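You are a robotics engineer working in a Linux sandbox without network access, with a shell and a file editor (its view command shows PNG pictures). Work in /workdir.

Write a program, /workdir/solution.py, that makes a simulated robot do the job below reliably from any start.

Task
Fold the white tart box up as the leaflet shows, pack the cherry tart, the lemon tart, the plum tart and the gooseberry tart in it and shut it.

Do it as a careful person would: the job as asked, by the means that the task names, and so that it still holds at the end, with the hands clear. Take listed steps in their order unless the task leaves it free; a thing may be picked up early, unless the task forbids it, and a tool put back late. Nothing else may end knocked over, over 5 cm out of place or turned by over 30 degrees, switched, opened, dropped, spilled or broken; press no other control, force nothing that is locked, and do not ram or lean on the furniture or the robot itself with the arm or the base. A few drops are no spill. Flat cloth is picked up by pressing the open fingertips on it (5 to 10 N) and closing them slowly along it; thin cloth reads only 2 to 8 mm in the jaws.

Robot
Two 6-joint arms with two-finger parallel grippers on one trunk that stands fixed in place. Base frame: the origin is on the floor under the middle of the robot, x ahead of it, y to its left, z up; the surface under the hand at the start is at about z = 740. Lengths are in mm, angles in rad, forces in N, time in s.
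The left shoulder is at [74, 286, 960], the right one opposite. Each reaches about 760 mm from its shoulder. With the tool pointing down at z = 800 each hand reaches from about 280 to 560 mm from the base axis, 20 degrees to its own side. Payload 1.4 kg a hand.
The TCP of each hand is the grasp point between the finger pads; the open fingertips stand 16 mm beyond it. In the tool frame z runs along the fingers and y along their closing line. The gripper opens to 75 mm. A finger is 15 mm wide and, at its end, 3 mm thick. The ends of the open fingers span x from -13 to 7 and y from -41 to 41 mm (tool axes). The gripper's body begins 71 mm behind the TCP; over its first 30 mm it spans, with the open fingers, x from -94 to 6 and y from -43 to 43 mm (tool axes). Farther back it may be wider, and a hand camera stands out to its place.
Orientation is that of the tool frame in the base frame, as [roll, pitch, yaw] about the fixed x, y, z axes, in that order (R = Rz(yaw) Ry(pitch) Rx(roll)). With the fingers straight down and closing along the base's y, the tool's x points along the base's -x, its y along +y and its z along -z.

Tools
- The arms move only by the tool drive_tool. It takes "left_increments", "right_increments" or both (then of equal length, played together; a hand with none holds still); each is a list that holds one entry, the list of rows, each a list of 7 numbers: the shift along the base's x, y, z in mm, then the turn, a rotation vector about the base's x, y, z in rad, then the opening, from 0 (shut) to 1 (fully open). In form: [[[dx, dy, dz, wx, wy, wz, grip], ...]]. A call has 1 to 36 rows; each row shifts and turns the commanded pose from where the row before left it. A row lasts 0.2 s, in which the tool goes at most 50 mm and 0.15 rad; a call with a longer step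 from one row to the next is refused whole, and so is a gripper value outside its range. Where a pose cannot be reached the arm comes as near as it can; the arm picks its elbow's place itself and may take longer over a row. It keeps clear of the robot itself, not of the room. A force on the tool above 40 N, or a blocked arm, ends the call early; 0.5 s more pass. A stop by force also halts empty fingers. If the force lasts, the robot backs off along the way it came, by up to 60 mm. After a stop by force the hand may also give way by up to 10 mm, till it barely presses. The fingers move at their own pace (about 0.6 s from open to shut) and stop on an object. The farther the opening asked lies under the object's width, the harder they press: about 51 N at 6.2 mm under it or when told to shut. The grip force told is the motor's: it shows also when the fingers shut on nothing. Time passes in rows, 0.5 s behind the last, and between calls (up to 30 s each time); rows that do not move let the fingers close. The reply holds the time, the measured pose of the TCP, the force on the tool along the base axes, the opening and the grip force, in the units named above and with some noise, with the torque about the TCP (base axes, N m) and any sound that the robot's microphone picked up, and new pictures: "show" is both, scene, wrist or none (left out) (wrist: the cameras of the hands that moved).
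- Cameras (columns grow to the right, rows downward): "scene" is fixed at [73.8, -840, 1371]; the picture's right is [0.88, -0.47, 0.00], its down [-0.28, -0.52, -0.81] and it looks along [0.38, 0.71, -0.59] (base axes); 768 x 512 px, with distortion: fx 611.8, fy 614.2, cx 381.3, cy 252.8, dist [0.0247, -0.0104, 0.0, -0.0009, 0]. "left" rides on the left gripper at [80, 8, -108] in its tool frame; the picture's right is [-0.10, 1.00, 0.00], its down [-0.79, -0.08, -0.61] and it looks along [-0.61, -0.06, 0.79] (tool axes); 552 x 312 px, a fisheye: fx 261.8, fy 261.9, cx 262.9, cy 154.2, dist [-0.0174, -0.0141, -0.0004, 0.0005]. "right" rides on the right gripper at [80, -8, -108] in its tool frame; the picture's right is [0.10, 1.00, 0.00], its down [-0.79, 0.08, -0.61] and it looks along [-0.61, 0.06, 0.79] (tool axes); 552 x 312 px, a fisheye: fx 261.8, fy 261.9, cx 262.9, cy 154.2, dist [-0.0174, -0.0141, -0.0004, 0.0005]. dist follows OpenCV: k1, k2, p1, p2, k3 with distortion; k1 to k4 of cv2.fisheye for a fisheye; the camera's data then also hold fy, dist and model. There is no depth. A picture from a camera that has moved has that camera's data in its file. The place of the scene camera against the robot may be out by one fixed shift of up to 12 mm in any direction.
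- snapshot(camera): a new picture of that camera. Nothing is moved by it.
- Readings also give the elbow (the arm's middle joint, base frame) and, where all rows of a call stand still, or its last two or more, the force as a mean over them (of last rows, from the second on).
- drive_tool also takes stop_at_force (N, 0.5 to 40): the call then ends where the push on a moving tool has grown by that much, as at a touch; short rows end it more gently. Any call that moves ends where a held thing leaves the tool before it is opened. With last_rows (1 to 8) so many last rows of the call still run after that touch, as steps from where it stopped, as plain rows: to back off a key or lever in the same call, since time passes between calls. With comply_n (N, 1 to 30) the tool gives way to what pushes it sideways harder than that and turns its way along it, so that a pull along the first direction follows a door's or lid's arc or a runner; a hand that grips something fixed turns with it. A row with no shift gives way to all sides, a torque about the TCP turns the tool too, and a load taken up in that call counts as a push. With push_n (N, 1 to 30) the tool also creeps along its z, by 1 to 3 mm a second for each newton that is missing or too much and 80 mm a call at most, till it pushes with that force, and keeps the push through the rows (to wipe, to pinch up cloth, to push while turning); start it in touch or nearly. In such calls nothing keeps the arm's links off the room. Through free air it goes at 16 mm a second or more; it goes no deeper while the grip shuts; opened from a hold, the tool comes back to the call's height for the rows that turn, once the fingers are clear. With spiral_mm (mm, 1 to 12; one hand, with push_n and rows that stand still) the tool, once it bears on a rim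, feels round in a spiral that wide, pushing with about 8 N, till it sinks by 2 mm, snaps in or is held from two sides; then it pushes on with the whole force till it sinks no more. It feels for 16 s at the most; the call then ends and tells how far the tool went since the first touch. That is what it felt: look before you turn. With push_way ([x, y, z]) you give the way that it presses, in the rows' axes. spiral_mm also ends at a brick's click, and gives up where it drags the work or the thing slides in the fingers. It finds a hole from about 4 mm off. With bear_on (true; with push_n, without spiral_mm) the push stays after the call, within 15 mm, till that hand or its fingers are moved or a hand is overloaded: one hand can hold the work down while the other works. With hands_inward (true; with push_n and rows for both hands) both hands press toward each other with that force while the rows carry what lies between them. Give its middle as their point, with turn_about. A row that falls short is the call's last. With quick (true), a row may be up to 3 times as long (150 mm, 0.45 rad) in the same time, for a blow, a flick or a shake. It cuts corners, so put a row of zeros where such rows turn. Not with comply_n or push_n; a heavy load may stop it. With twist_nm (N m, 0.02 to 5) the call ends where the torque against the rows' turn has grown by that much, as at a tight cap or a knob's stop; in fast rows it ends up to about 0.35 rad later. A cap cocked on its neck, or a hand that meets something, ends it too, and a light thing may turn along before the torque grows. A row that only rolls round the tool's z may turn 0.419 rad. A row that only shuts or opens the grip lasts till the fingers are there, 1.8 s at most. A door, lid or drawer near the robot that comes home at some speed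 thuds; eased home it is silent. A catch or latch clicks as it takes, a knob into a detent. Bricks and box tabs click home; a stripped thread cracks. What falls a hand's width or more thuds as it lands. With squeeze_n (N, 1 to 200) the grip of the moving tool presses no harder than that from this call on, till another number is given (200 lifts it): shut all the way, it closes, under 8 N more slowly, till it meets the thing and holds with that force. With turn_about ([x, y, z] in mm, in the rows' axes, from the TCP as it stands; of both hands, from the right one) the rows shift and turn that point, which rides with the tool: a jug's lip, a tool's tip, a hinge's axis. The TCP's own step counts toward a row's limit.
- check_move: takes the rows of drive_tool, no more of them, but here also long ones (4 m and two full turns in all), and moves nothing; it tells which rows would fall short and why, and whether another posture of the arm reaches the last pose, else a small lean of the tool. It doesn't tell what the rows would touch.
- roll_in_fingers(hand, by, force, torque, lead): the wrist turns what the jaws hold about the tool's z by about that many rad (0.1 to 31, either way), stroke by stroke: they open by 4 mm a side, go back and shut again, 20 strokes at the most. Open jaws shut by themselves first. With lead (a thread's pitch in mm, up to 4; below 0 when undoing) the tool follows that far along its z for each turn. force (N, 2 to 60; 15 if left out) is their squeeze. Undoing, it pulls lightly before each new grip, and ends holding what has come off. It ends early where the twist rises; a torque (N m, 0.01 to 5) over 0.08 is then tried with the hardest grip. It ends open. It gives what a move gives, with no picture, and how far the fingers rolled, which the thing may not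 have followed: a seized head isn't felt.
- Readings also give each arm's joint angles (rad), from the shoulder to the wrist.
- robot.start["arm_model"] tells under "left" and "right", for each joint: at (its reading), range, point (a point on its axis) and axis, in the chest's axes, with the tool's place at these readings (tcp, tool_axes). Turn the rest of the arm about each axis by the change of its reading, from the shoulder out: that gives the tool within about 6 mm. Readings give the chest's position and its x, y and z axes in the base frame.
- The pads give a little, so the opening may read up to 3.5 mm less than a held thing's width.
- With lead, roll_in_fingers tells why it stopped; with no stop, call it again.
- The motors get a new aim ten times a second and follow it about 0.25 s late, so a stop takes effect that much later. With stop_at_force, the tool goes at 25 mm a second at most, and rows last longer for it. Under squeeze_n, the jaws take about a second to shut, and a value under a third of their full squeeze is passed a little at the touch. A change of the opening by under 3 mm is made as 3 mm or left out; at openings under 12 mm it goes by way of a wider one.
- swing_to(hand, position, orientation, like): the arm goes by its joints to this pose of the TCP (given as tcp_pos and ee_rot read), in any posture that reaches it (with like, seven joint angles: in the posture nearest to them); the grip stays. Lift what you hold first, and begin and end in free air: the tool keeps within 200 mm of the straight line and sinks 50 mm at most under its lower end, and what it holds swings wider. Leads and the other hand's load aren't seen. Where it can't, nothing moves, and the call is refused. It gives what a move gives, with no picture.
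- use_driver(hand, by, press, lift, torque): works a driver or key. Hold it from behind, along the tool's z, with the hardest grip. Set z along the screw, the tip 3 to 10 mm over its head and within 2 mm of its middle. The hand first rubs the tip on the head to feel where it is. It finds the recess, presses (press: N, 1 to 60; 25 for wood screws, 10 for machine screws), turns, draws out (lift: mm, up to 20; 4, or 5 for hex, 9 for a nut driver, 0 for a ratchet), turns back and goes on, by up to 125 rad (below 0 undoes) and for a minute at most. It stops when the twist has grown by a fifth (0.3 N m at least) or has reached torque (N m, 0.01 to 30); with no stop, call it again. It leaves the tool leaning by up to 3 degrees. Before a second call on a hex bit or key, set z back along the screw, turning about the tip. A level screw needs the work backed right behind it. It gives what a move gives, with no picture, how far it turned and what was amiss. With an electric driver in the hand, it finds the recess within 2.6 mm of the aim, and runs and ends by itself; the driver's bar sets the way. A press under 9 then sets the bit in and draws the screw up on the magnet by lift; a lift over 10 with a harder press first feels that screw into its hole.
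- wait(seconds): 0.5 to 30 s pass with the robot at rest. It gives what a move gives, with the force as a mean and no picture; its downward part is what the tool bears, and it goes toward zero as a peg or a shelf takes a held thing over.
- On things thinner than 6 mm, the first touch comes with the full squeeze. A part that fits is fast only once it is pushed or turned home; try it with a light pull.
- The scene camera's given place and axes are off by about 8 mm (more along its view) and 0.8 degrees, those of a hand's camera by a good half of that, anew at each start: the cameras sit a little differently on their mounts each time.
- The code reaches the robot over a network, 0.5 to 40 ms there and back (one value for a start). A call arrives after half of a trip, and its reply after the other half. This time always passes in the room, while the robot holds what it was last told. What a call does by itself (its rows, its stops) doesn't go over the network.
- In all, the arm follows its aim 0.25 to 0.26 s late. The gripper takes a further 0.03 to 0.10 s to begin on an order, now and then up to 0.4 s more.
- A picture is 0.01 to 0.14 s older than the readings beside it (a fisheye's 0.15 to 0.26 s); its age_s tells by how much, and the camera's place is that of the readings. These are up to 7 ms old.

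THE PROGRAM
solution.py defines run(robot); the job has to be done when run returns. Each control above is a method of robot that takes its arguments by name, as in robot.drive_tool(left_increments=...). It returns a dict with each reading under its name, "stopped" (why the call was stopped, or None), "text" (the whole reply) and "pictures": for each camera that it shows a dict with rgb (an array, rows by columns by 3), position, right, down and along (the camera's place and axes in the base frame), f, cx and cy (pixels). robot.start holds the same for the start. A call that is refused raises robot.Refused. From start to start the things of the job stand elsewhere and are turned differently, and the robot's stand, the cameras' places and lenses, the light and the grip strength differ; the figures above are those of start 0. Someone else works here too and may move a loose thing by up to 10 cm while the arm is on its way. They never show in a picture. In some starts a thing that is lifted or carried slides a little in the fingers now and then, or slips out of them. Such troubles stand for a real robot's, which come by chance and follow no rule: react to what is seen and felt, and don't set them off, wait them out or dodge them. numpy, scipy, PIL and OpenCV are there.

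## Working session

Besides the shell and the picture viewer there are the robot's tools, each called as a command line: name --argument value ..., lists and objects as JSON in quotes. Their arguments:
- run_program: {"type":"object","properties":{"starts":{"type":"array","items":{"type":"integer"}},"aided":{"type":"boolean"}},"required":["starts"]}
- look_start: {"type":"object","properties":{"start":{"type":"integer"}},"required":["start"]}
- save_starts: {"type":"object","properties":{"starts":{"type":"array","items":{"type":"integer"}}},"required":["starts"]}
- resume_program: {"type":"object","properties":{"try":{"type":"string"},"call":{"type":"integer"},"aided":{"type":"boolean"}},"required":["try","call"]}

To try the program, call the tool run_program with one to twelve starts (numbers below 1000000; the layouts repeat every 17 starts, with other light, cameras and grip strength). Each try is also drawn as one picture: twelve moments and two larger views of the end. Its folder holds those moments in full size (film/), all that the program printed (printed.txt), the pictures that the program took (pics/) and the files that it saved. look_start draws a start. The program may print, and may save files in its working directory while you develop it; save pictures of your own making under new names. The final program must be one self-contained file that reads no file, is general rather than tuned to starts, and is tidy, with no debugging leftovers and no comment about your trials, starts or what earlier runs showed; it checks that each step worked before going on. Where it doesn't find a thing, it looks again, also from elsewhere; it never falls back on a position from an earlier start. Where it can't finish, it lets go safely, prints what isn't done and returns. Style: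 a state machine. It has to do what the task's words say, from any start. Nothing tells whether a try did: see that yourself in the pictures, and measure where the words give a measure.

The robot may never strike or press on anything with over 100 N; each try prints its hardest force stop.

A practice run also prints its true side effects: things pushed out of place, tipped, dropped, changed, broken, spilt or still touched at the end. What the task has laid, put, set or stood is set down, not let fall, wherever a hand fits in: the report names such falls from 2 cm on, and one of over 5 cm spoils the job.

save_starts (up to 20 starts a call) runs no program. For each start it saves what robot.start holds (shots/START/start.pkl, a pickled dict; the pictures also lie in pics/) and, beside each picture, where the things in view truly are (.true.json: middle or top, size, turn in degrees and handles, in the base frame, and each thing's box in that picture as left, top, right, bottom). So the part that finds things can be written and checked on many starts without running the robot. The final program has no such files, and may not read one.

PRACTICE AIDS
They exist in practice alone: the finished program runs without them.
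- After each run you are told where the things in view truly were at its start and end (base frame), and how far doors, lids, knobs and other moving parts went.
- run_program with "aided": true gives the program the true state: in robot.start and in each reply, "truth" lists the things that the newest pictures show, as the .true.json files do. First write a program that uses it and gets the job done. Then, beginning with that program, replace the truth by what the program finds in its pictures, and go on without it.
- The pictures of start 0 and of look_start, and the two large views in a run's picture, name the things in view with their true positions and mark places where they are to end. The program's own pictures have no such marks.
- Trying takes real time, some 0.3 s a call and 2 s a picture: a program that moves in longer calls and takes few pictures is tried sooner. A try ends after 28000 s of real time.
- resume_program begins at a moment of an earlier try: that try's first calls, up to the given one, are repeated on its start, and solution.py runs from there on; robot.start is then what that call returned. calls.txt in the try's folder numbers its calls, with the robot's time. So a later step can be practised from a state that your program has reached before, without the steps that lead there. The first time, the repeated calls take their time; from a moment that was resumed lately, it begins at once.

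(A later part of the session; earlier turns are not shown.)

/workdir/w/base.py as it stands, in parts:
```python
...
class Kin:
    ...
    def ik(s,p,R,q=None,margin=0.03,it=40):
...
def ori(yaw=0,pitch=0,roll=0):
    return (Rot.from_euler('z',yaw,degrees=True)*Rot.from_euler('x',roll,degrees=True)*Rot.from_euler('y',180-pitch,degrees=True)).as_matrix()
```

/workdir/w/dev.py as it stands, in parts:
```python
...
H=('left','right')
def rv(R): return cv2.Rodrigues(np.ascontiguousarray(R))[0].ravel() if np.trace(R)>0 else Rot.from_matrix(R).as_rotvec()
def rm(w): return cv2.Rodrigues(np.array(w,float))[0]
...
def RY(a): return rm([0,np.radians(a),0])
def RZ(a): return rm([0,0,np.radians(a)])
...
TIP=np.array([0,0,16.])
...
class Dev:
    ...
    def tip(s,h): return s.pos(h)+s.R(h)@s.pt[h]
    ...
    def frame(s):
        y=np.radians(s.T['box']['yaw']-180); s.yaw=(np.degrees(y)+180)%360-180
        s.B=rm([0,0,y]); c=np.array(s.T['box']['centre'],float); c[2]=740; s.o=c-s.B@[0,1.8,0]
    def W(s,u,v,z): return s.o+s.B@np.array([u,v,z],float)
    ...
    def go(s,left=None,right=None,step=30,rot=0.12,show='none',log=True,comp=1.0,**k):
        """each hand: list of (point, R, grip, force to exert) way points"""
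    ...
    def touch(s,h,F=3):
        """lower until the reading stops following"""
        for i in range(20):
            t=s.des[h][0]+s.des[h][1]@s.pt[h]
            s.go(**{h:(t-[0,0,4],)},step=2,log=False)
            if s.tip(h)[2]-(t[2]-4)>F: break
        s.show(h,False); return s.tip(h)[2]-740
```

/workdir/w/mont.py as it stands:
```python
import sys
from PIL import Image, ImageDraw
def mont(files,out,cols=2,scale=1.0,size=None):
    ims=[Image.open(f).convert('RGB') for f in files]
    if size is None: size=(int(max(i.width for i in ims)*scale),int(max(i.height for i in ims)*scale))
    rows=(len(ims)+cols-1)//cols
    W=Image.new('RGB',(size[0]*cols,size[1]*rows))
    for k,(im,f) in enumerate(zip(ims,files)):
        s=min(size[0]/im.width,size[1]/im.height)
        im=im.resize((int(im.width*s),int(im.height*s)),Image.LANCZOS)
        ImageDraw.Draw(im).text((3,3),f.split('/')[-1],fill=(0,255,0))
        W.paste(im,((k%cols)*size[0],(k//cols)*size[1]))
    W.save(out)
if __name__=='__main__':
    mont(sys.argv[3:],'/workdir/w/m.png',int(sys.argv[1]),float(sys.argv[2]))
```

resume_program --try "013_start5" --call 24 --aided true

```text
start 5: the program ran to its end; ended at 39 s after 36 calls; force stops 1, the hardest at 40 N; side effects: gk carton is still touched; picture: runs/014_start5/film.png
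truly, at the start (base frame, mm): white tart box middle [480.0, -38.0, 741.0], turned -174.0 degrees; cherry tart middle [453.0, 383.0, 750.0], turned -130.0 degrees; white tart box inside top [480.0, -40.0, 743.0], turned -174.0 degrees; lemon tart middle [583.0, 246.0, 750.0], turned 121.0 degrees; plum tart middle [340.0, -350.0, 750.0], turned 123.0 degrees; gooseberry tart middle [588.0, -476.0, 750.0], turned -50.0 degrees; white tart box right front ear middle [362.0, 64.0, 741.0], turned to -0.0 degrees (shut 90.0, open 0.0); white tart box inner wall middle [463.0, 131.0, 741.0], turned to -0.0 degrees (shut 90.0, open 0.0); white tart box wall top middle [466.0, 102.0, 741.0], turned to -0.0 degrees (shut 90.0, open 0.0); white tart box front wall middle [469.0, 74.0, 741.0], turned to -0.0 degrees (shut 90.0, open 0.0); white tart box right back ear middle [384.0, -160.0, 741.0], turned to 0.0 degrees (shut 90.0, open 0.0); white tart box right side middle [373.0, -48.0, 741.0], turned to -0.0 degrees (shut 90.0, open 0.0); white tart box right lid wing middle [405.0, -269.0, 741.0], turned to 0.0 degrees (shut 90.0, open 0.0); white tart box back wall middle [491.0, -150.0, 741.0], turned to -0.0 degrees (shut 90.0, open 0.0); white tart box left front ear middle [575.0, 84.0, 741.0], turned to -0.0 degrees (shut 90.0, open 0.0); white tart box lid middle [501.0, -256.0, 741.0], turned to 0.0 degrees (shut 90.0, open 0.0)
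truly, at the end (base frame, mm): white tart box middle [382.0, -9.0, 741.0], turned -175.0 degrees; cherry tart middle [453.0, 383.0, 750.0], turned -130.0 degrees; white tart box inside top [383.0, -11.0, 743.0], turned -175.0 degrees; lemon tart middle [583.0, 246.0, 750.0], turned 121.0 degrees; plum tart middle [326.0, -354.0, 750.0], turned 121.0 degrees; gooseberry tart middle [588.0, -476.0, 750.0], turned -50.0 degrees; white tart box right front ear middle [267.0, 95.0, 742.0], turned to 1.2 degrees (shut 90.0, open 0.0); white tart box back wall middle [391.0, -121.0, 741.0], turned to -0.0 degrees (shut 90.0, open 0.0); white tart box right side middle [276.0, -18.0, 742.0], turned to 0.0 degrees (shut 90.0, open 0.0); white tart box right back ear middle [285.0, -129.0, 742.0], turned to 0.0 degrees (shut 90.0, open 0.0); white tart box wall top middle [371.0, 132.0, 742.0], turned to 0.7 degrees (shut 90.0, open 0.0); white tart box front wall middle [373.0, 103.0, 741.0], turned to -0.0 degrees (shut 90.0, open 0.0); white tart box inner wall middle [369.0, 160.0, 742.0], turned to 0.0 degrees (shut 90.0, open 0.0); white tart box left side middle [489.0, 0.0, 742.0], turned to 0.0 degrees (shut 90.0, open 0.0); white tart box left back ear middle [498.0, -112.0, 742.0], turned to 0.0 degrees (shut 90.0, open 0.0); white tart box lid middle [400.0, -228.0, 741.0], turned to 0.0 degrees (shut 90.0, open 0.0)
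truly, parts that move: white tart box right front ear turns from 90 (shut) to 0 (open) degrees: -0 at the start, -0 to 1.2 on the way, 1.2 at the end; white tart box inner wall turns from 90 (shut) to 0 (open) degrees: -0 at the start, -0 to -0 on the way, 0 at the end; white tart box wall top turns from 90 (shut) to 0 (open) degrees: -0 at the start, -0 to 0.7 on the way, 0.7 at the end; white tart box front wall turns from 90 (shut) to 0 (open) degrees: -0 at the start, -0 to -0 on the way, -0 at the end; white tart box right back ear turns from 90 (shut) to 0 (open) degrees: 0 at the start, 0 to 0 on the way, 0 at the end; white tart box right side turns from 90 (shut) to 0 (open) degrees: -0 at the start, -0 to -0 on the way, 0 at the end; white tart box right lid wing turns from 90 (shut) to 0 (open) degrees: 0 at the start, 0 to 0 on the way, 0 at the end; white tart box back wall turns from 90 (shut) to 0 (open) degrees: -0 at the start, -0 to -0 on the way, -0 at the end
#26 r [-170.6   -3.6    4.7] e [7.1 1.3 1.4] F [2.8 0.3 2.4] [379, -4, 741] y-173 t0 
#28 r [-72.6 -43.8  26. ] e [2.  2.8 1.3] F [ 0.1  0.4 -1.8] 
#30 r [-24.9 -49.1  19.4] e [ 0.1  0.9 -0.6] F [-0.4 -0.2 -0.2] 
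#40 r [-28.  -51.1   5.5] e [-3.  -1.1  5.5] F [-2.4 -2.3  6.4] 
#42 r [-28.8 -54.    4. ] e [-3.8 -4.  -1.5] F [ 0.1 -0.1 13.9] [376, -4, 741] y-172 t0 
#44 l [-144.4  112.3   98.4] e [ 0.6  2.3 -1.6] F [-0.2  0.5  2.2] 
   >> stopped in row 4 (left hand): the force on the tool passed its limit at 40 N (the readings are from after the stop); the commanded pose is now the measured one []
#46 l [-145.3  113.9   -6.9] e [-0.  0. -0.] F [-0.1 -0.1 -0. ] [376, -4, 742] y-172 t0 WT=1
#48 l [-130.7  111.    -7.2] e [-4.2  1.   4.8] F [-1.3  2.4  8. ] [382, -9, 742] y-175 t0 WT=1
#50 l [-128.6  110.1   -4.6] e [-2.8  0.1 -0.4] F [-0.2 -0.8 -4.2] [382, -9, 741] y-175 t0 WT=1
#52 l [-123.4  107.7    4.4] e [ 0.4 -2.3  1. ] F [-0.1 -0.6 -2.3] [382, -9, 741] y-175 t0 WT=1
#54 l [-122.7  108.3   10.7] e [-2.3 -1.7  0.2] F [-0.4 -0.9 -3. ] [382, -9, 741] y-175 t0 RFE=1 WT=1
#56 l [-115.7  107.    17.7] e [ 0.2 -3.   0.8] F [-0.  -0.9 -2.8] [382, -9, 741] y-175 t0 RFE=1 WT=1
#58 l [-110.2  107.7   22.7] e [ 0.2 -2.3  0.2] F [ 0.1 -1.  -3.1] [382, -9, 741] y-175 t0 RFE=1 WT=1
#60 l [-151.2  113.9   -2.9] e [-1.2  3.9 -2.9] F [-0.2  0.4  1.7] [382, -9, 741] y-175 t0 RFE=1 WT=1
```

```bash
cd /workdir/runs/014_start5/pics; ls *.png | tr '\n' ' '; python3 /workdir/w/mont.py 2 1 $(ls *_scene.png | sed -n '4p;6p') $(ls *_left.png | tail -2)
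```

```text
027_scene.png 029_scene.png 046_scene.png 050_left.png 050_scene.png 052_scene.png 054_scene.png 056_scene.png 058_scene.png 060_scene.png 062_scene.png 064_left.png 064_scene.png 
```

View /workdir/w/m.png

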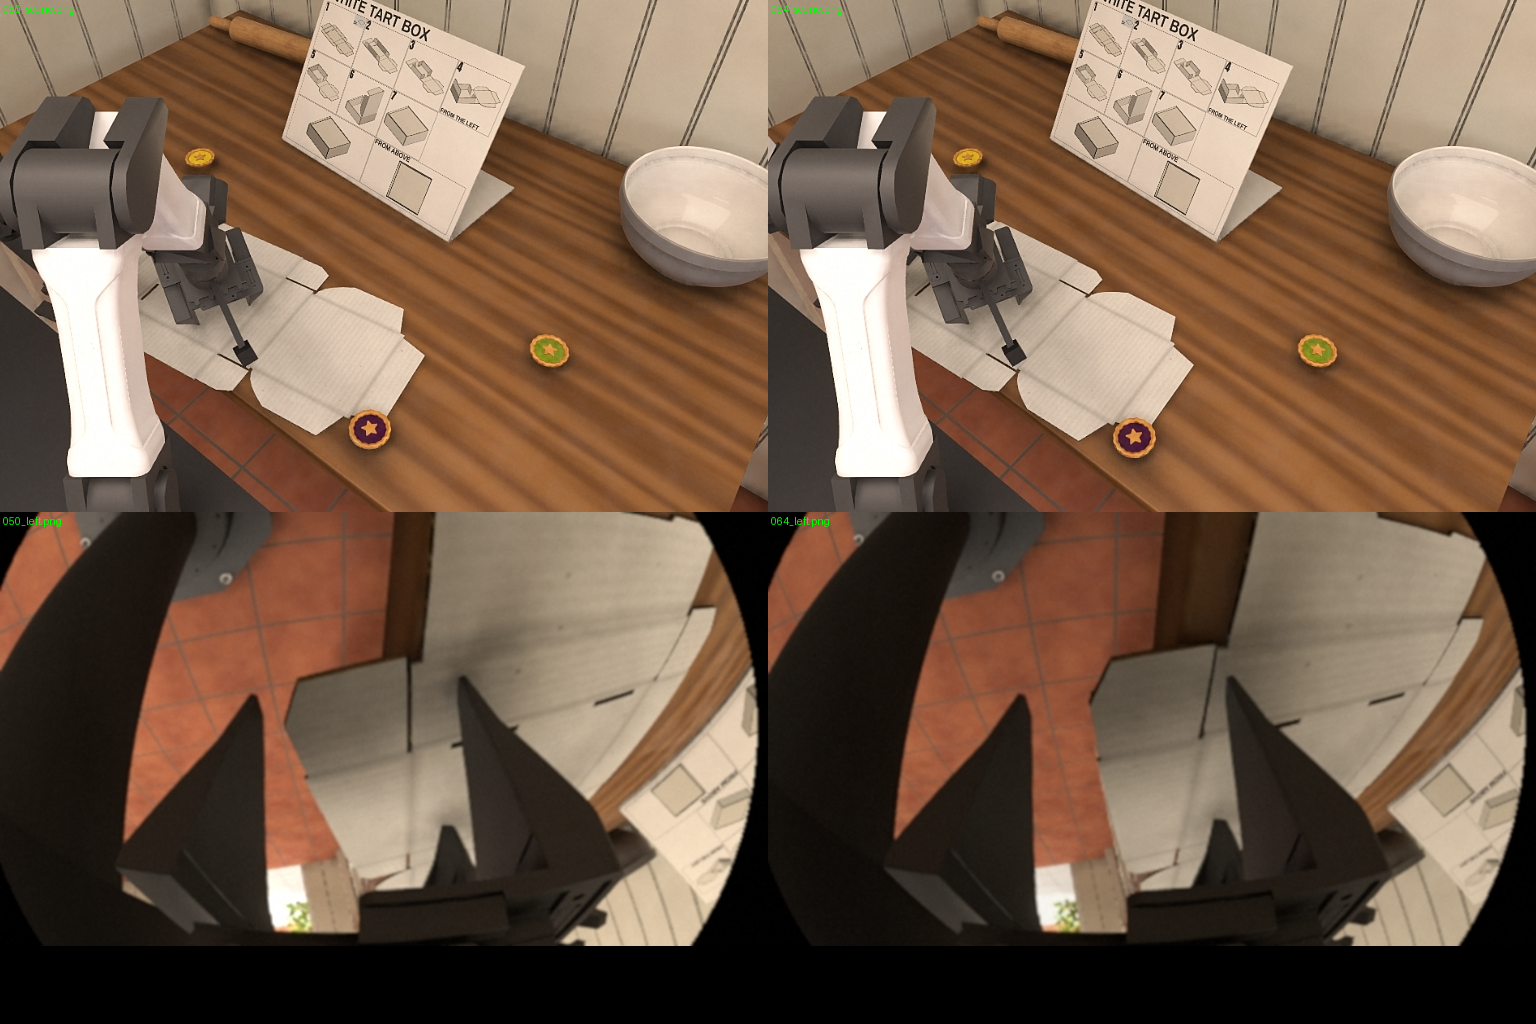

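```bash
cd /workdir; cat > solution.py <<'E'
import sys; sys.path.insert(0,'/workdir/w')
from dev import *
def run(robot):
    d=Dev(robot,('014_start5',44)); W=d.W; B=d.B
    d.go(right=(d.tip('right')+[0,0,20],None,1))
    d.go(right=(W(-25,-72,20),ori(70,38),1))
    z=d.touch('right'); d.go(right=(W(-25,-72,z),None,1,[0,0,-15]),show='scene')
    d.frame(); B=d.B; v=70
    d.pt['left']=np.array([0,0,16]); R=B@RY(-15)@ori(-90,30)
    d.go(left=(W(-145,v,60),R,0))
    d.go(left=(W(-145,v,-15),R,0),step=10)
    def P(a,r=50):
        t=np.radians(a); return (W(-81.5-r*np.cos(t)+5,v,r*np.sin(t)-15),R,0)
    for a in (0,10,20,30,40,50):
        d.go(left=P(a),step=5,show='both')
    d.go(left=(W(-150,v,10),R,0),show='both')
E
```

```text
(no output)
```

resume_program --try "014_start5" --call 44 --aided true

```text
start 5: the program ran to its end; ended at 41 s after 17 calls; force stops 0; side effects: gk carton is still touched; picture: runs/015_start5/film.png
truly, at the start (base frame, mm): white tart box middle [480.0, -38.0, 741.0], turned -174.0 degrees; cherry tart middle [453.0, 383.0, 750.0], turned -130.0 degrees; white tart box inside top [480.0, -40.0, 743.0], turned -174.0 degrees; lemon tart middle [583.0, 246.0, 750.0], turned 121.0 degrees; plum tart middle [340.0, -350.0, 750.0], turned 123.0 degrees; gooseberry tart middle [588.0, -476.0, 750.0], turned -50.0 degrees; white tart box right front ear middle [362.0, 64.0, 741.0], turned to -0.0 degrees (shut 90.0, open 0.0); white tart box inner wall middle [463.0, 131.0, 741.0], turned to -0.0 degrees (shut 90.0, open 0.0); white tart box wall top middle [466.0, 102.0, 741.0], turned to -0.0 degrees (shut 90.0, open 0.0); white tart box front wall middle [469.0, 74.0, 741.0], turned to -0.0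 degrees (shut 90.0, open 0.0); white tart box right back ear middle [384.0, -160.0, 741.0], turned to 0.0 degrees (shut 90.0, open 0.0); white tart box right side middle [373.0, -48.0, 741.0], turned to -0.0 degrees (shut 90.0, open 0.0); white tart box right lid wing middle [405.0, -269.0, 741.0], turned to 0.0 degrees (shut 90.0, open 0.0); white tart box back wall middle [491.0, -150.0, 741.0], turned to -0.0 degrees (shut 90.0, open 0.0); white tart box left front ear middle [575.0, 84.0, 741.0], turned to -0.0 degrees (shut 90.0, open 0.0); white tart box lid middle [501.0, -256.0, 741.0], turned to 0.0 degrees (shut 90.0, open 0.0)
truly, at the end (base frame, mm): white tart box middle [374.0, -3.0, 741.0], turned -172.0 degrees; cherry tart middle [453.0, 383.0, 750.0], turned -130.0 degrees; white tart box inside top [374.0, -5.0, 743.0], turned -172.0 degrees; lemon tart middle [583.0, 246.0, 750.0], turned 121.0 degrees; plum tart middle [338.0, -351.0, 750.0], turned 123.0 degrees; gooseberry tart middle [588.0, -476.0, 750.0], turned -50.0 degrees; white tart box back wall middle [390.0, -114.0, 741.0], turned to 0.0 degrees (shut 90.0, open 0.0); white tart box right back ear middle [284.0, -129.0, 742.0], turned to 0.0 degrees (shut 90.0, open 0.0); white tart box right side middle [268.0, -19.0, 742.0], turned to 0.0 degrees (shut 90.0, open 0.0); white tart box right front ear middle [252.0, 92.0, 742.0], turned to 0.0 degrees (shut 90.0, open 0.0); white tart box left back ear middle [496.0, -98.0, 742.0], turned to 0.0 degrees (shut 90.0, open 0.0); white tart box lid middle [406.0, -220.0, 742.0], turned to -0.0 degrees (shut 90.0, open 0.0); white tart box front wall middle [358.0, 108.0, 742.0], turned to 0.0 degrees (shut 90.0, open 0.0); white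 tart box wall top middle [354.0, 136.0, 742.0], turned to 0.0 degrees (shut 90.0, open 0.0); white tart box left side middle [480.0, 12.0, 742.0], turned to 0.0 degrees (shut 90.0, open 0.0); white tart box inner wall middle [349.0, 165.0, 742.0], turned to 0.0 degrees (shut 90.0, open 0.0)
truly, parts that move: white tart box right front ear turns from 90 (shut) to 0 (open) degrees: -0 at the start, -0 to -0 on the way, 0 at the end; white tart box inner wall turns from 90 (shut) to 0 (open) degrees: -0 at the start, -0 to -0 on the way, 0 at the end; white tart box wall top turns from 90 (shut) to 0 (open) degrees: -0 at the start, -0 to -0 on the way, 0 at the end; white tart box front wall turns from 90 (shut) to 0 (open) degrees: -0 at the start, -0 to -0 on the way, 0 at the end; white tart box right back ear turns from 90 (shut) to 0 (open) degrees: 0 at the start, 0 to 0 on the way, 0 at the end; white tart box right side turns from 90 (shut) to 0 (open) degrees: -0 at the start, -0 to -0 on the way, 0 at the end; white tart box right lid wing turns from 90 (shut) to 0 (open) degrees: 0 at the start, 0 to 0 on the way, 0 at the end; white tart box back wall turns from 90 (shut) to 0 (open) degrees: -0 at the start, -0 to -0 on the way, 0 at the end
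#46 r [-32.1 -55.   20.7] e [-5.3 -1.  -3.2] F [ 0.3  0.9 -1.9] 
#48 r [-28.5 -72.2  18.9] e [-3.5 -0.2 -1.1] F [ 0.1  0.7 -3.4] 
#58 r [-26.3 -70.    6.2] e [-1.3  2.   6.2] F [-2.1 -1.6  4.9] 
#60 r [-28.4 -73.9   4.1] e [-3.4 -1.9 -2.1] F [-0.5 -0.4 15.7] [374, -3, 741] y-172 t0 
CHECK left hand would fall short: row 1 (row 1: the arm would meet the robot's body; short by 39.0 mm and 0.087 rad; no clear posture reaches the last pose from here; it does with the tool turned by [0.0, 0.471, -0.244] rad about the base axes)
```

```bash
cd /workdir; cat > solution.py <<'E'
import sys; sys.path.insert(0,'/workdir/w')
from dev import *
import time
def run(robot):
    d=Dev(robot); d.frame(); rng=np.random.default_rng(1); out=[]
    t0=time.time()
    for g in (1,0):
        d.go(left=(np.array([400,330,900.]),ori(-20,15),g),right=(np.array([400,-330,900.]),ori(20,15),g))
        def sample(h,near=None,body=False):
            sg=1 if h=='left' else -1
            while True:
                t=np.array([rng.uniform(250,540),rng.uniform(-150,200)*sg,rng.uniform(745,860)])
                if near is not None: t=near+rng.normal(size=3)*[40,40,25]
                if body: t=np.array([rng.uniform(120,240),rng.uniform(-100,400)*sg,rng.uniform(745,900)])
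                nat=np.degrees(np.arctan2(t[1]-300*sg,t[0]-60))
                a=rng.uniform(0,2*np.pi); tl=rng.uniform(0,55)
                R=RZ(nat)@rm(np.radians(tl)*np.array([np.sin(a)*0.7,-abs(np.cos(a)),0]))@ori(rng.uniform(-100,100),rng.uniform(-8,8))
                p=t-R@TIP
                q,e=d.K[h].ik(p,R,d.q(h),margin=0.08)
                if e<0.5: return p,R
        def row(h,P): return [float(x) for x in np.r_[P[0]-d.cmd[h][0],rv(P[1]@d.cmd[h][1].T),g]]
        Z=[0,0,0,0,0,0,g]
        for i in range(1500):
            a,b=H if i%2 else H[::-1]
            if i%4==3 or i%8==0:
                P=sample(a,body=True)
                c=robot.check_move(**{a+'_increments':[[row(a,P)]]})
                out.append(dict(g=g,a=a,start={h:d.cmd[h] for h in H},Pa=P,Pb=None,text=c['text']))
            else:
                P=sample(a); Q=sample(b,near=P[0])
                c=robot.check_move(**{a+'_increments':[[row(a,P),Z]],b+'_increments':[[Z,row(b,Q)]]})
                out.append(dict(g=g,a=a,start={h:d.cmd[h] for h in H},Pa=P,Pb=Q,text=c['text']))
            if i<5 and g: print(c['text'][:330])
            if i%100==0: pickle.dump(out,open('probe.pkl','wb'))
    pickle.dump(out,open('probe.pkl','wb')); print(time.time()-t0)
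E
```

```text
(no output)
```

run_program --starts '[10]' --aided true

```text
start 10: the program ran to its end; ended at 44 s after 3004 calls; force stops 0; side effects: none; picture: runs/016_start10/film.png
truly, at the start (base frame, mm): white tart box middle [470.0, -90.0, 741.0], turned -160.0 degrees; cherry tart middle [412.0, 238.0, 750.0], turned 17.0 degrees; white tart box inside top [470.0, -92.0, 743.0], turned -160.0 degrees; lemon tart middle [570.0, 330.0, 750.0], turned -44.0 degrees; plum tart middle [409.0, -449.0, 750.0], turned -56.0 degrees; gooseberry tart middle [722.0, -441.0, 750.0], turned -77.0 degrees; white tart box right back ear middle [407.0, -232.0, 741.0], turned to 0.0 degrees (shut 90.0, open 0.0); white tart box right front ear middle [331.0, -21.0, 741.0], turned to -0.0 degrees (shut 90.0, open 0.0); white tart box right side middle [369.0, -127.0, 741.0], turned to 0.0 degrees (shut 90.0, open 0.0); white tart box inner wall middle [412.0, 69.0, 741.0], turned to -0.0 degrees (shut 90.0, open 0.0); white tart box wall top middle [422.0, 43.0, 741.0], turned to -0.0 degrees (shut 90.0, open 0.0); white tart box front wall middle [431.0, 16.0, 741.0], turned to -0.0 degrees (shut 90.0, open 0.0); white tart box right lid wing middle [454.0, -332.0, 741.0], turned to 0.0 degrees (shut 90.0, open 0.0); white tart box back wall middle [508.0, -196.0, 741.0], turned to -0.0 degrees (shut 90.0, open 0.0); white tart box lid middle [544.0, -296.0, 741.0], turned to 0.0 degrees (shut 90.0, open 0.0); white tart box left front ear middle [532.0, 52.0, 741.0], turned to -0.0 degrees (shut 90.0, open 0.0)
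truly, at the end (base frame, mm): white tart box middle [470.0, -90.0, 741.0], turned -160.0 degrees; cherry tart middle [412.0, 238.0, 750.0], turned 17.0 degrees; white tart box inside top [470.0, -92.0, 743.0], turned -160.0 degrees; lemon tart middle [570.0, 330.0, 750.0], turned -44.0 degrees; plum tart middle [409.0, -449.0, 750.0], turned -56.0 degrees; gooseberry tart middle [722.0, -441.0, 750.0], turned -77.0 degrees; white tart box right lid wing middle [454.0, -332.0, 741.0], turned to 0.0 degrees (shut 90.0, open 0.0); white tart box right back ear middle [407.0, -232.0, 741.0], turned to 0.0 degrees (shut 90.0, open 0.0); white tart box lid middle [544.0, -296.0, 741.0], turned to 0.0 degrees (shut 90.0, open 0.0); white tart box back wall middle [508.0, -196.0, 741.0], turned to -0.0 degrees (shut 90.0, open 0.0); white tart box lid flap middle [579.0, -392.0, 741.0], turned to 0.0 degrees (shut 90.0, open 0.0); white tart box right side middle [369.0, -127.0, 741.0], turned to 0.0 degrees (shut 90.0, open 0.0); white tart box left lid wing middle [636.0, -266.0, 741.0], turned to 0.0 degrees (shut 90.0, open 0.0); white tart box inner wall middle [412.0, 69.0, 741.0], turned to -0.0 degrees (shut 90.0, open 0.0); white tart box left back ear middle [608.0, -159.0, 741.0], turned to 0.0 degrees (shut 90.0, open 0.0); white tart box wall top middle [422.0, 43.0, 741.0], turned to -0.0 degrees (shut 90.0, open 0.0)
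truly, parts that move: white tart box right back ear turns from 90 (shut) to 0 (open) degrees: 0 at the start, 0 to 0 on the way, 0 at the end; white tart box right front ear turns from 90 (shut) to 0 (open) degrees: -0 at the start, -0 to -0 on the way, -0 at the end; white tart box right side turns from 90 (shut) to 0 (open) degrees: 0 at the start, 0 to 0 on the way, 0 at the end; white tart box inner wall turns from 90 (shut) to 0 (open) degrees: -0 at the start, -0 to -0 on the way, -0 at the end; white tart box wall top turns from 90 (shut) to 0 (open) degrees: -0 at the start, -0 to -0 on the way, -0 at the end; white tart box front wall turns from 90 (shut) to 0 (open) degrees: -0 at the start, -0 to -0 on the way, -0 at the end; white tart box right lid wing turns from 90 (shut) to 0 (open) degrees: 0 at the start, 0 to 0 on the way, 0 at the end; white tart box back wall turns from 90 (shut) to 0 (open) degrees: -0 at the start, -0 to -0 on the way, -0 at the end
#2 l [ 77.  420.2 158.6] e [-0.9 -0.2 -1.4] F [-0.   0.1 -0.4] 
#2 r [-148.8 -199.4  157.2] e [-1.   0.4 -2.8] F [-0.1  0.  -0.9] 
right hand would fall short: row 1 (row 1: the arm would meet the robot's body; short by 3.0 mm and 0.0 rad; no clear posture reaches the last pose from here; it does with the tool turned by [-0.227, 0.105, -0.07] rad about the base axes)
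right hand would fall short: row 2 (row 2: the arm would meet the other arm; short by 118.0 mm and 0.541 rad; another posture of the arm reaches the last pose)
left hand would fall short: row 2 (row 2: the arm would meet the other arm; short by 64.0 mm and 0.279 rad; another posture of the arm reaches the last pose)
every row is in reach
left hand would fall short: row 2 (row 2: the arm would meet the other arm; short by 90.0 mm and 0.122 rad; another posture of the arm reaches the last pose)
#4 l [ 79.4 419.9 159.7] e [ 1.6 -0.5 -0.3] F [ 0.1 -0.1  0. ] 
#4 r [-147.5 -200.3  157.8] e [ 0.3 -0.6 -2.2] F [-0.2  0.1 -0.3] 
420.98744201660156
```

```bash
cd /workdir; ls; ls runs w; cat w/base.py; cat w/dev.py
```

```text
pics
runs
shots
solution.py
start0
w
runs:
002_start16
003_start0
004_start0
005_start14
006_start14
007_start14
008_start14
009_start14
010_start14
011_start14
012_start14
013_start5
014_start5
015_start5
016_start10

w:
__pycache__
base.py
blank.png
dev.py
leaf.png
m.png
m1.png
m2.png
mont.py
import numpy as np, cv2, json, pickle
from scipy.spatial.transform import Rotation as Rot
def loadpic(path):
    d=json.load(open(path.replace('.png','.json')))
    for k in ('position','right','down','along','dist'): d[k]=np.array(d[k],float)
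    d['rgb']=cv2.imread(path)[:,:,::-1].copy()
    return d
def proj(pic,P,R=None,t=None):
    if R is None: R=np.array([pic['right'],pic['down'],pic['along']]); t=pic['position']
    c=(np.asarray(P,float)-t)@R.T
    k=pic['dist']
    if pic['model']=='fisheye':
        r=np.hypot(c[...,0],c[...,1])+1e-12
        th=np.arctan2(r,c[...,2]); t2=th*th
        d=th*(1+t2*(k[0]+t2*(k[1]+t2*(k[2]+t2*k[3]))))/r
        x,y=c[...,0]*d,c[...,1]*d
    else:
        a,b=c[...,0]/c[...,2],c[...,1]/c[...,2]; r2=a*a+b*b
        s=1+r2*(k[0]+r2*(k[1]+r2*k[4]))
        x=a*s+2*k[2]*a*b+k[3]*(r2+2*a*a); y=b*s+k[2]*(r2+2*b*b)+2*k[3]*a*b
    return np.stack([pic['f']*x+pic['cx'],pic['fy']*y+pic['cy']],-1)
def rodr(a,q):
    K=np.array([[0,-a[2],a[1]],[a[2],0,-a[0]],[-a[1],a[0],0]])
    return np.eye(3)+np.sin(q)*K+(1-np.cos(q))*K@K
class Kin:
    J=[0,1,3,4,5,6]
    def __init__(s,start,h):
        m=start['arm_model'][h]; o=np.array(start['chest position'])
        s.at=np.array(m['at'])[s.J]; s.lim=np.array(m['range'])[s.J]
        s.pt=np.array(m['point'])[s.J]+o; s.ax=np.array(m['axis'])[s.J]; s.ax/=np.linalg.norm(s.ax,axis=1)[:,None]
        s.tcp=np.array(m['tcp'])+o; s.R=Rot.from_matrix(np.array(m['tool_axes']).T).as_matrix()
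    def fk(s,q):
        R=np.eye(3); t=np.zeros(3); P=[];A=[]
        for i in range(6):
            P.append(R@s.pt[i]+t); A.append(R@s.ax[i])
            Ri=rodr(s.ax[i],q[i]-s.at[i])
            t=t+R@(s.pt[i]-Ri@s.pt[i]); R=R@Ri
        return R@s.tcp+t,R@s.R,np.array(P),np.array(A)
    def ik(s,p,R,q=None,margin=0.03,it=40):
        q=np.array(s.at if q is None else q,float)
        for _ in range(it):
            pp,RR,P,A=s.fk(q)
            e=np.r_[p-pp,200*cv2.Rodrigues(R@RR.T)[0].ravel()]
            if np.abs(e).max()<0.05: break
            Jm=np.vstack([np.cross(A,pp-P).T,200*A.T])
            dq=np.linalg.solve(Jm.T@Jm+25*np.eye(6),Jm.T@e)
            dq*=min(1,0.5/np.abs(dq).max())
            q=np.clip(q+dq,s.lim[:,0]+margin,s.lim[:,1]-margin)
        return q,np.linalg.norm(e)
def ori(yaw=0,pitch=0,roll=0):
    return (Rot.from_euler('z',yaw,degrees=True)*Rot.from_euler('x',roll,degrees=True)*Rot.from_euler('y',180-pitch,degrees=True)).as_matrix()
import sys; sys.path.insert(0,'/workdir/w')
from base import *
np.set_printoptions(suppress=True,precision=1,linewidth=200)
H=('left','right')
def rv(R): return cv2.Rodrigues(np.ascontiguousarray(R))[0].ravel() if np.trace(R)>0 else Rot.from_matrix(R).as_rotvec()
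def rm(w): return cv2.Rodrigues(np.array(w,float))[0]
def RX(a): return rm([np.radians(a),0,0])
def RY(a): return rm([0,np.radians(a),0])
def RZ(a): return rm([0,0,np.radians(a)])
KJ=np.array([80,80,80,10,10,10.]); FR=np.array([4,13,12,6,6,5])*1e-3
TIP=np.array([0,0,16.])
SH={'right side':'RS','left side':'LS','right front ear':'RFE','left front ear':'LFE','right back ear':'RBE','left back ear':'LBE','front wall':'FW','wall top':'WT','inner wall':'IW','back wall':'BW','lid':'LID','right lid wing':'RW','left lid wing':'LW','lid flap':'FL'}
class Dev:
    def __init__(s,robot,state=None):
        s.robot=robot; s.r=robot.start; s.T={}; s.n=0; s.log=[]
        st=robot.start if 'arm_model' in robot.start else pickle.load(open('/workdir/shots/0/start.pkl','rb'))
        s.K={h:Kin(st,h) for h in H}
        s.cmd={h:[s.pos(h),s.R(h)] for h in H}
        s.des={h:[s.pos(h),s.R(h),min(1,s.r[h+'_opening']/75),np.zeros(3)] for h in H}
        s.qd={h:s.q(h) for h in H}; s.fr={h:np.zeros(6) for h in H}; s.pt={h:TIP.copy() for h in H}
        if state:
            run,n=state; l=[x for x in pickle.load(open(f'/workdir/runs/{run}/log.pkl','rb')) if x['n']==n][-1]
            for k in ('cmd','des','qd','fr','pt','T','B','o','yaw','n'): setattr(s,k,l[k])
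        s.upd(s.r)
    def pos(s,h): return np.array(s.r[h+'_tcp_pos'])
    def R(s,h): return Rot.from_euler('xyz',s.r[h+'_ee_rot']).as_matrix()
    def q(s,h): return np.array(s.r[h+'_joint angles'])[Kin.J]
    def tip(s,h): return s.pos(h)+s.R(h)@s.pt[h]
    def upd(s,r):
        s.r=r; s.seen=[]
        for t in r.get('truth') or []:
            n=t['name'].replace('white tart box','').strip() or 'box'; s.T[n]=t; s.seen.append(n)
    def frame(s):
        y=np.radians(s.T['box']['yaw']-180); s.yaw=(np.degrees(y)+180)%360-180
        s.B=rm([0,0,y]); c=np.array(s.T['box']['centre'],float); c[2]=740; s.o=c-s.B@[0,1.8,0]
    def W(s,u,v,z): return s.o+s.B@np.array([u,v,z],float)
    def L(s,p): return s.B.T@(p-s.o)
    def ang(s):
        b=s.T['box']
        return '%s y%d t%d '%([int(x) for x in b['centre']],b['yaw'],b['tilt'])+' '.join('%s=%d'%(SH[n],round(s.T[n]['now'])) for n in SH if n in s.seen and abs(s.T[n]['now'])>0.6)
    def jac(s,h,q):
        p,R,P,A=s.K[h].fk(q); return np.cross(A,p+R@s.pt[h]-P).T/1000
    def force(s,h):
        q=s.q(h); qc,_=s.K[h].ik(*s.cmd[h],q,margin=0); w=1/(KJ*FR)
        return -np.linalg.lstsq(s.jac(h,q).T*w[:,None],(qc-q-0.5*s.fr[h])*KJ*w,rcond=None)[0]
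    def go(s,left=None,right=None,step=30,rot=0.12,show='none',log=True,comp=1.0,**k):
        """each hand: list of (point, R, grip, force to exert) way points"""
        W={h:w for h,w in (('left',left),('right',right)) if w is not None}
        W={h:(w if isinstance(w,list) else [w]) for h,w in W.items()}
        rows={h:[] for h in W}
        for i in range(max(len(w) for w in W.values())):
            seg={};n=1
            for h,w in W.items():
                t,R,g,F=(tuple(w[min(i,len(w)-1)])+(None,)*3)[:4]; p0,R0,g0,F0=s.des[h]
                if R is None: R=R0
                if g is None: g=g0
                F=np.zeros(3) if F is None else np.array(F,float)
                t0=p0+R0@s.pt[h]; t=t0 if t is None else np.array(t,float)
                a=rv(R@R0.T); seg[h]=(t0,t,R0,a,g,F0,F)
                n=max(n,int(np.ceil(np.linalg.norm(t-t0)/step)),int(np.ceil(np.linalg.norm(a)/rot)),int(np.ceil(np.linalg.norm(F-F0)/2)))
            for h,(t0,t,R0,a,g,F0,F) in seg.items():
                for j in range(1,n+1):
                    R=rm(a*j/n)@R0; p=t0+(t-t0)*j/n-R@s.pt[h]; f=F0+(F-F0)*j/n
                    q,e=s.K[h].ik(p,R,s.qd[h])
                    s.fr[h]=np.clip(s.fr[h]+(q-s.qd[h])*8,-FR*comp,FR*comp)
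                    s.qd[h]=q; s.des[h]=[p,R,g,f]
                    pc,Rc=s.K[h].fk(q+s.fr[h]+s.jac(h,q).T@f/KJ)[:2]
                    rows[h].append([float(x) for x in np.r_[pc-s.cmd[h][0],rv(Rc@s.cmd[h][1].T),g]]); s.cmd[h]=[pc,Rc]
                if e>2: print('!! unreachable',h,e,q)
        N=len(next(iter(rows.values())))
        for a in range(0,N,36):
            big={h:[] for h in rows}; acc={h:[np.zeros(3),np.eye(3)] for h in rows}; m=len(rows[h][a:a+36])
            for j in range(m):
                for h in rows: x=rows[h][a+j]; acc[h]=[acc[h][0]+x[:3],rm(x[3:6])@acc[h][1]]
                if j==m-1 or (max(np.linalg.norm(acc[h][0]) for h in rows)>15 and j<m-3):
                    for h in rows: big[h].append([float(x) for x in np.r_[acc[h][0],rv(acc[h][1]),rows[h][a+j][6]]]); acc[h]=[np.zeros(3),np.eye(3)]
            c=s.robot.check_move(**{h+'_increments':[big[h]] for h in rows})
            if 'short by' in c['text']: print('CHECK',c['text'][:400]); raise SystemExit
            s.n+=1
            r=s.robot.drive_tool(**{h+'_increments':[rows[h][a:a+36]] for h in rows},show=show if a+36>=N else 'none',**k); s.n+=1
            s.upd(r)
            ex=[l for l in r['text'].split('\n') if not l.startswith(('t:','left_','right_','chest','left joints','right joints','pictures','stops so far','stopped in'))]
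            if ex or r['stopped']:
                print('   >>',r['stopped'],ex)
                if r['stopped'] or 'out of reach' in r['text']:
                    for h in W: s.cmd[h]=[s.pos(h),s.R(h)]; s.des[h][:2]=s.cmd[h]; s.des[h][3]=np.zeros(3); s.qd[h]=s.q(h); s.fr[h]=np.zeros(6)
                    break
        s.rec(list(W))
        if log:
            for h in W: s.show(h,show!='none' and h==list(W)[-1])
        return r
    def rec(s,moved):
        import copy
        s.log.append(copy.deepcopy(dict({k:getattr(s,k) for k in ('cmd','des','qd','fr','pt','T','B','o','yaw','n')},r={k:v for k,v in s.r.items() if k not in('pictures','text')},moved=moved)))
        s.save()
    def show(s,h,ang):
        print('#%d %s'%(s.n,h[0]),s.L(s.tip(h)),'e',s.B.T@(s.tip(h)-s.des[h][0]-s.des[h][1]@s.pt[h]),'F',s.B.T@s.force(h),s.ang() if ang else '')
    def save(s): pickle.dump(s.log,open('log.pkl','wb'))
    def touch(s,h,F=3):
        """lower until the reading stops following"""
        for i in range(20):
            t=s.des[h][0]+s.des[h][1]@s.pt[h]
            s.go(**{h:(t-[0,0,4],)},step=2,log=False)
            if s.tip(h)[2]-(t[2]-4)>F: break
        s.show(h,False); return s.tip(h)[2]-740
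```

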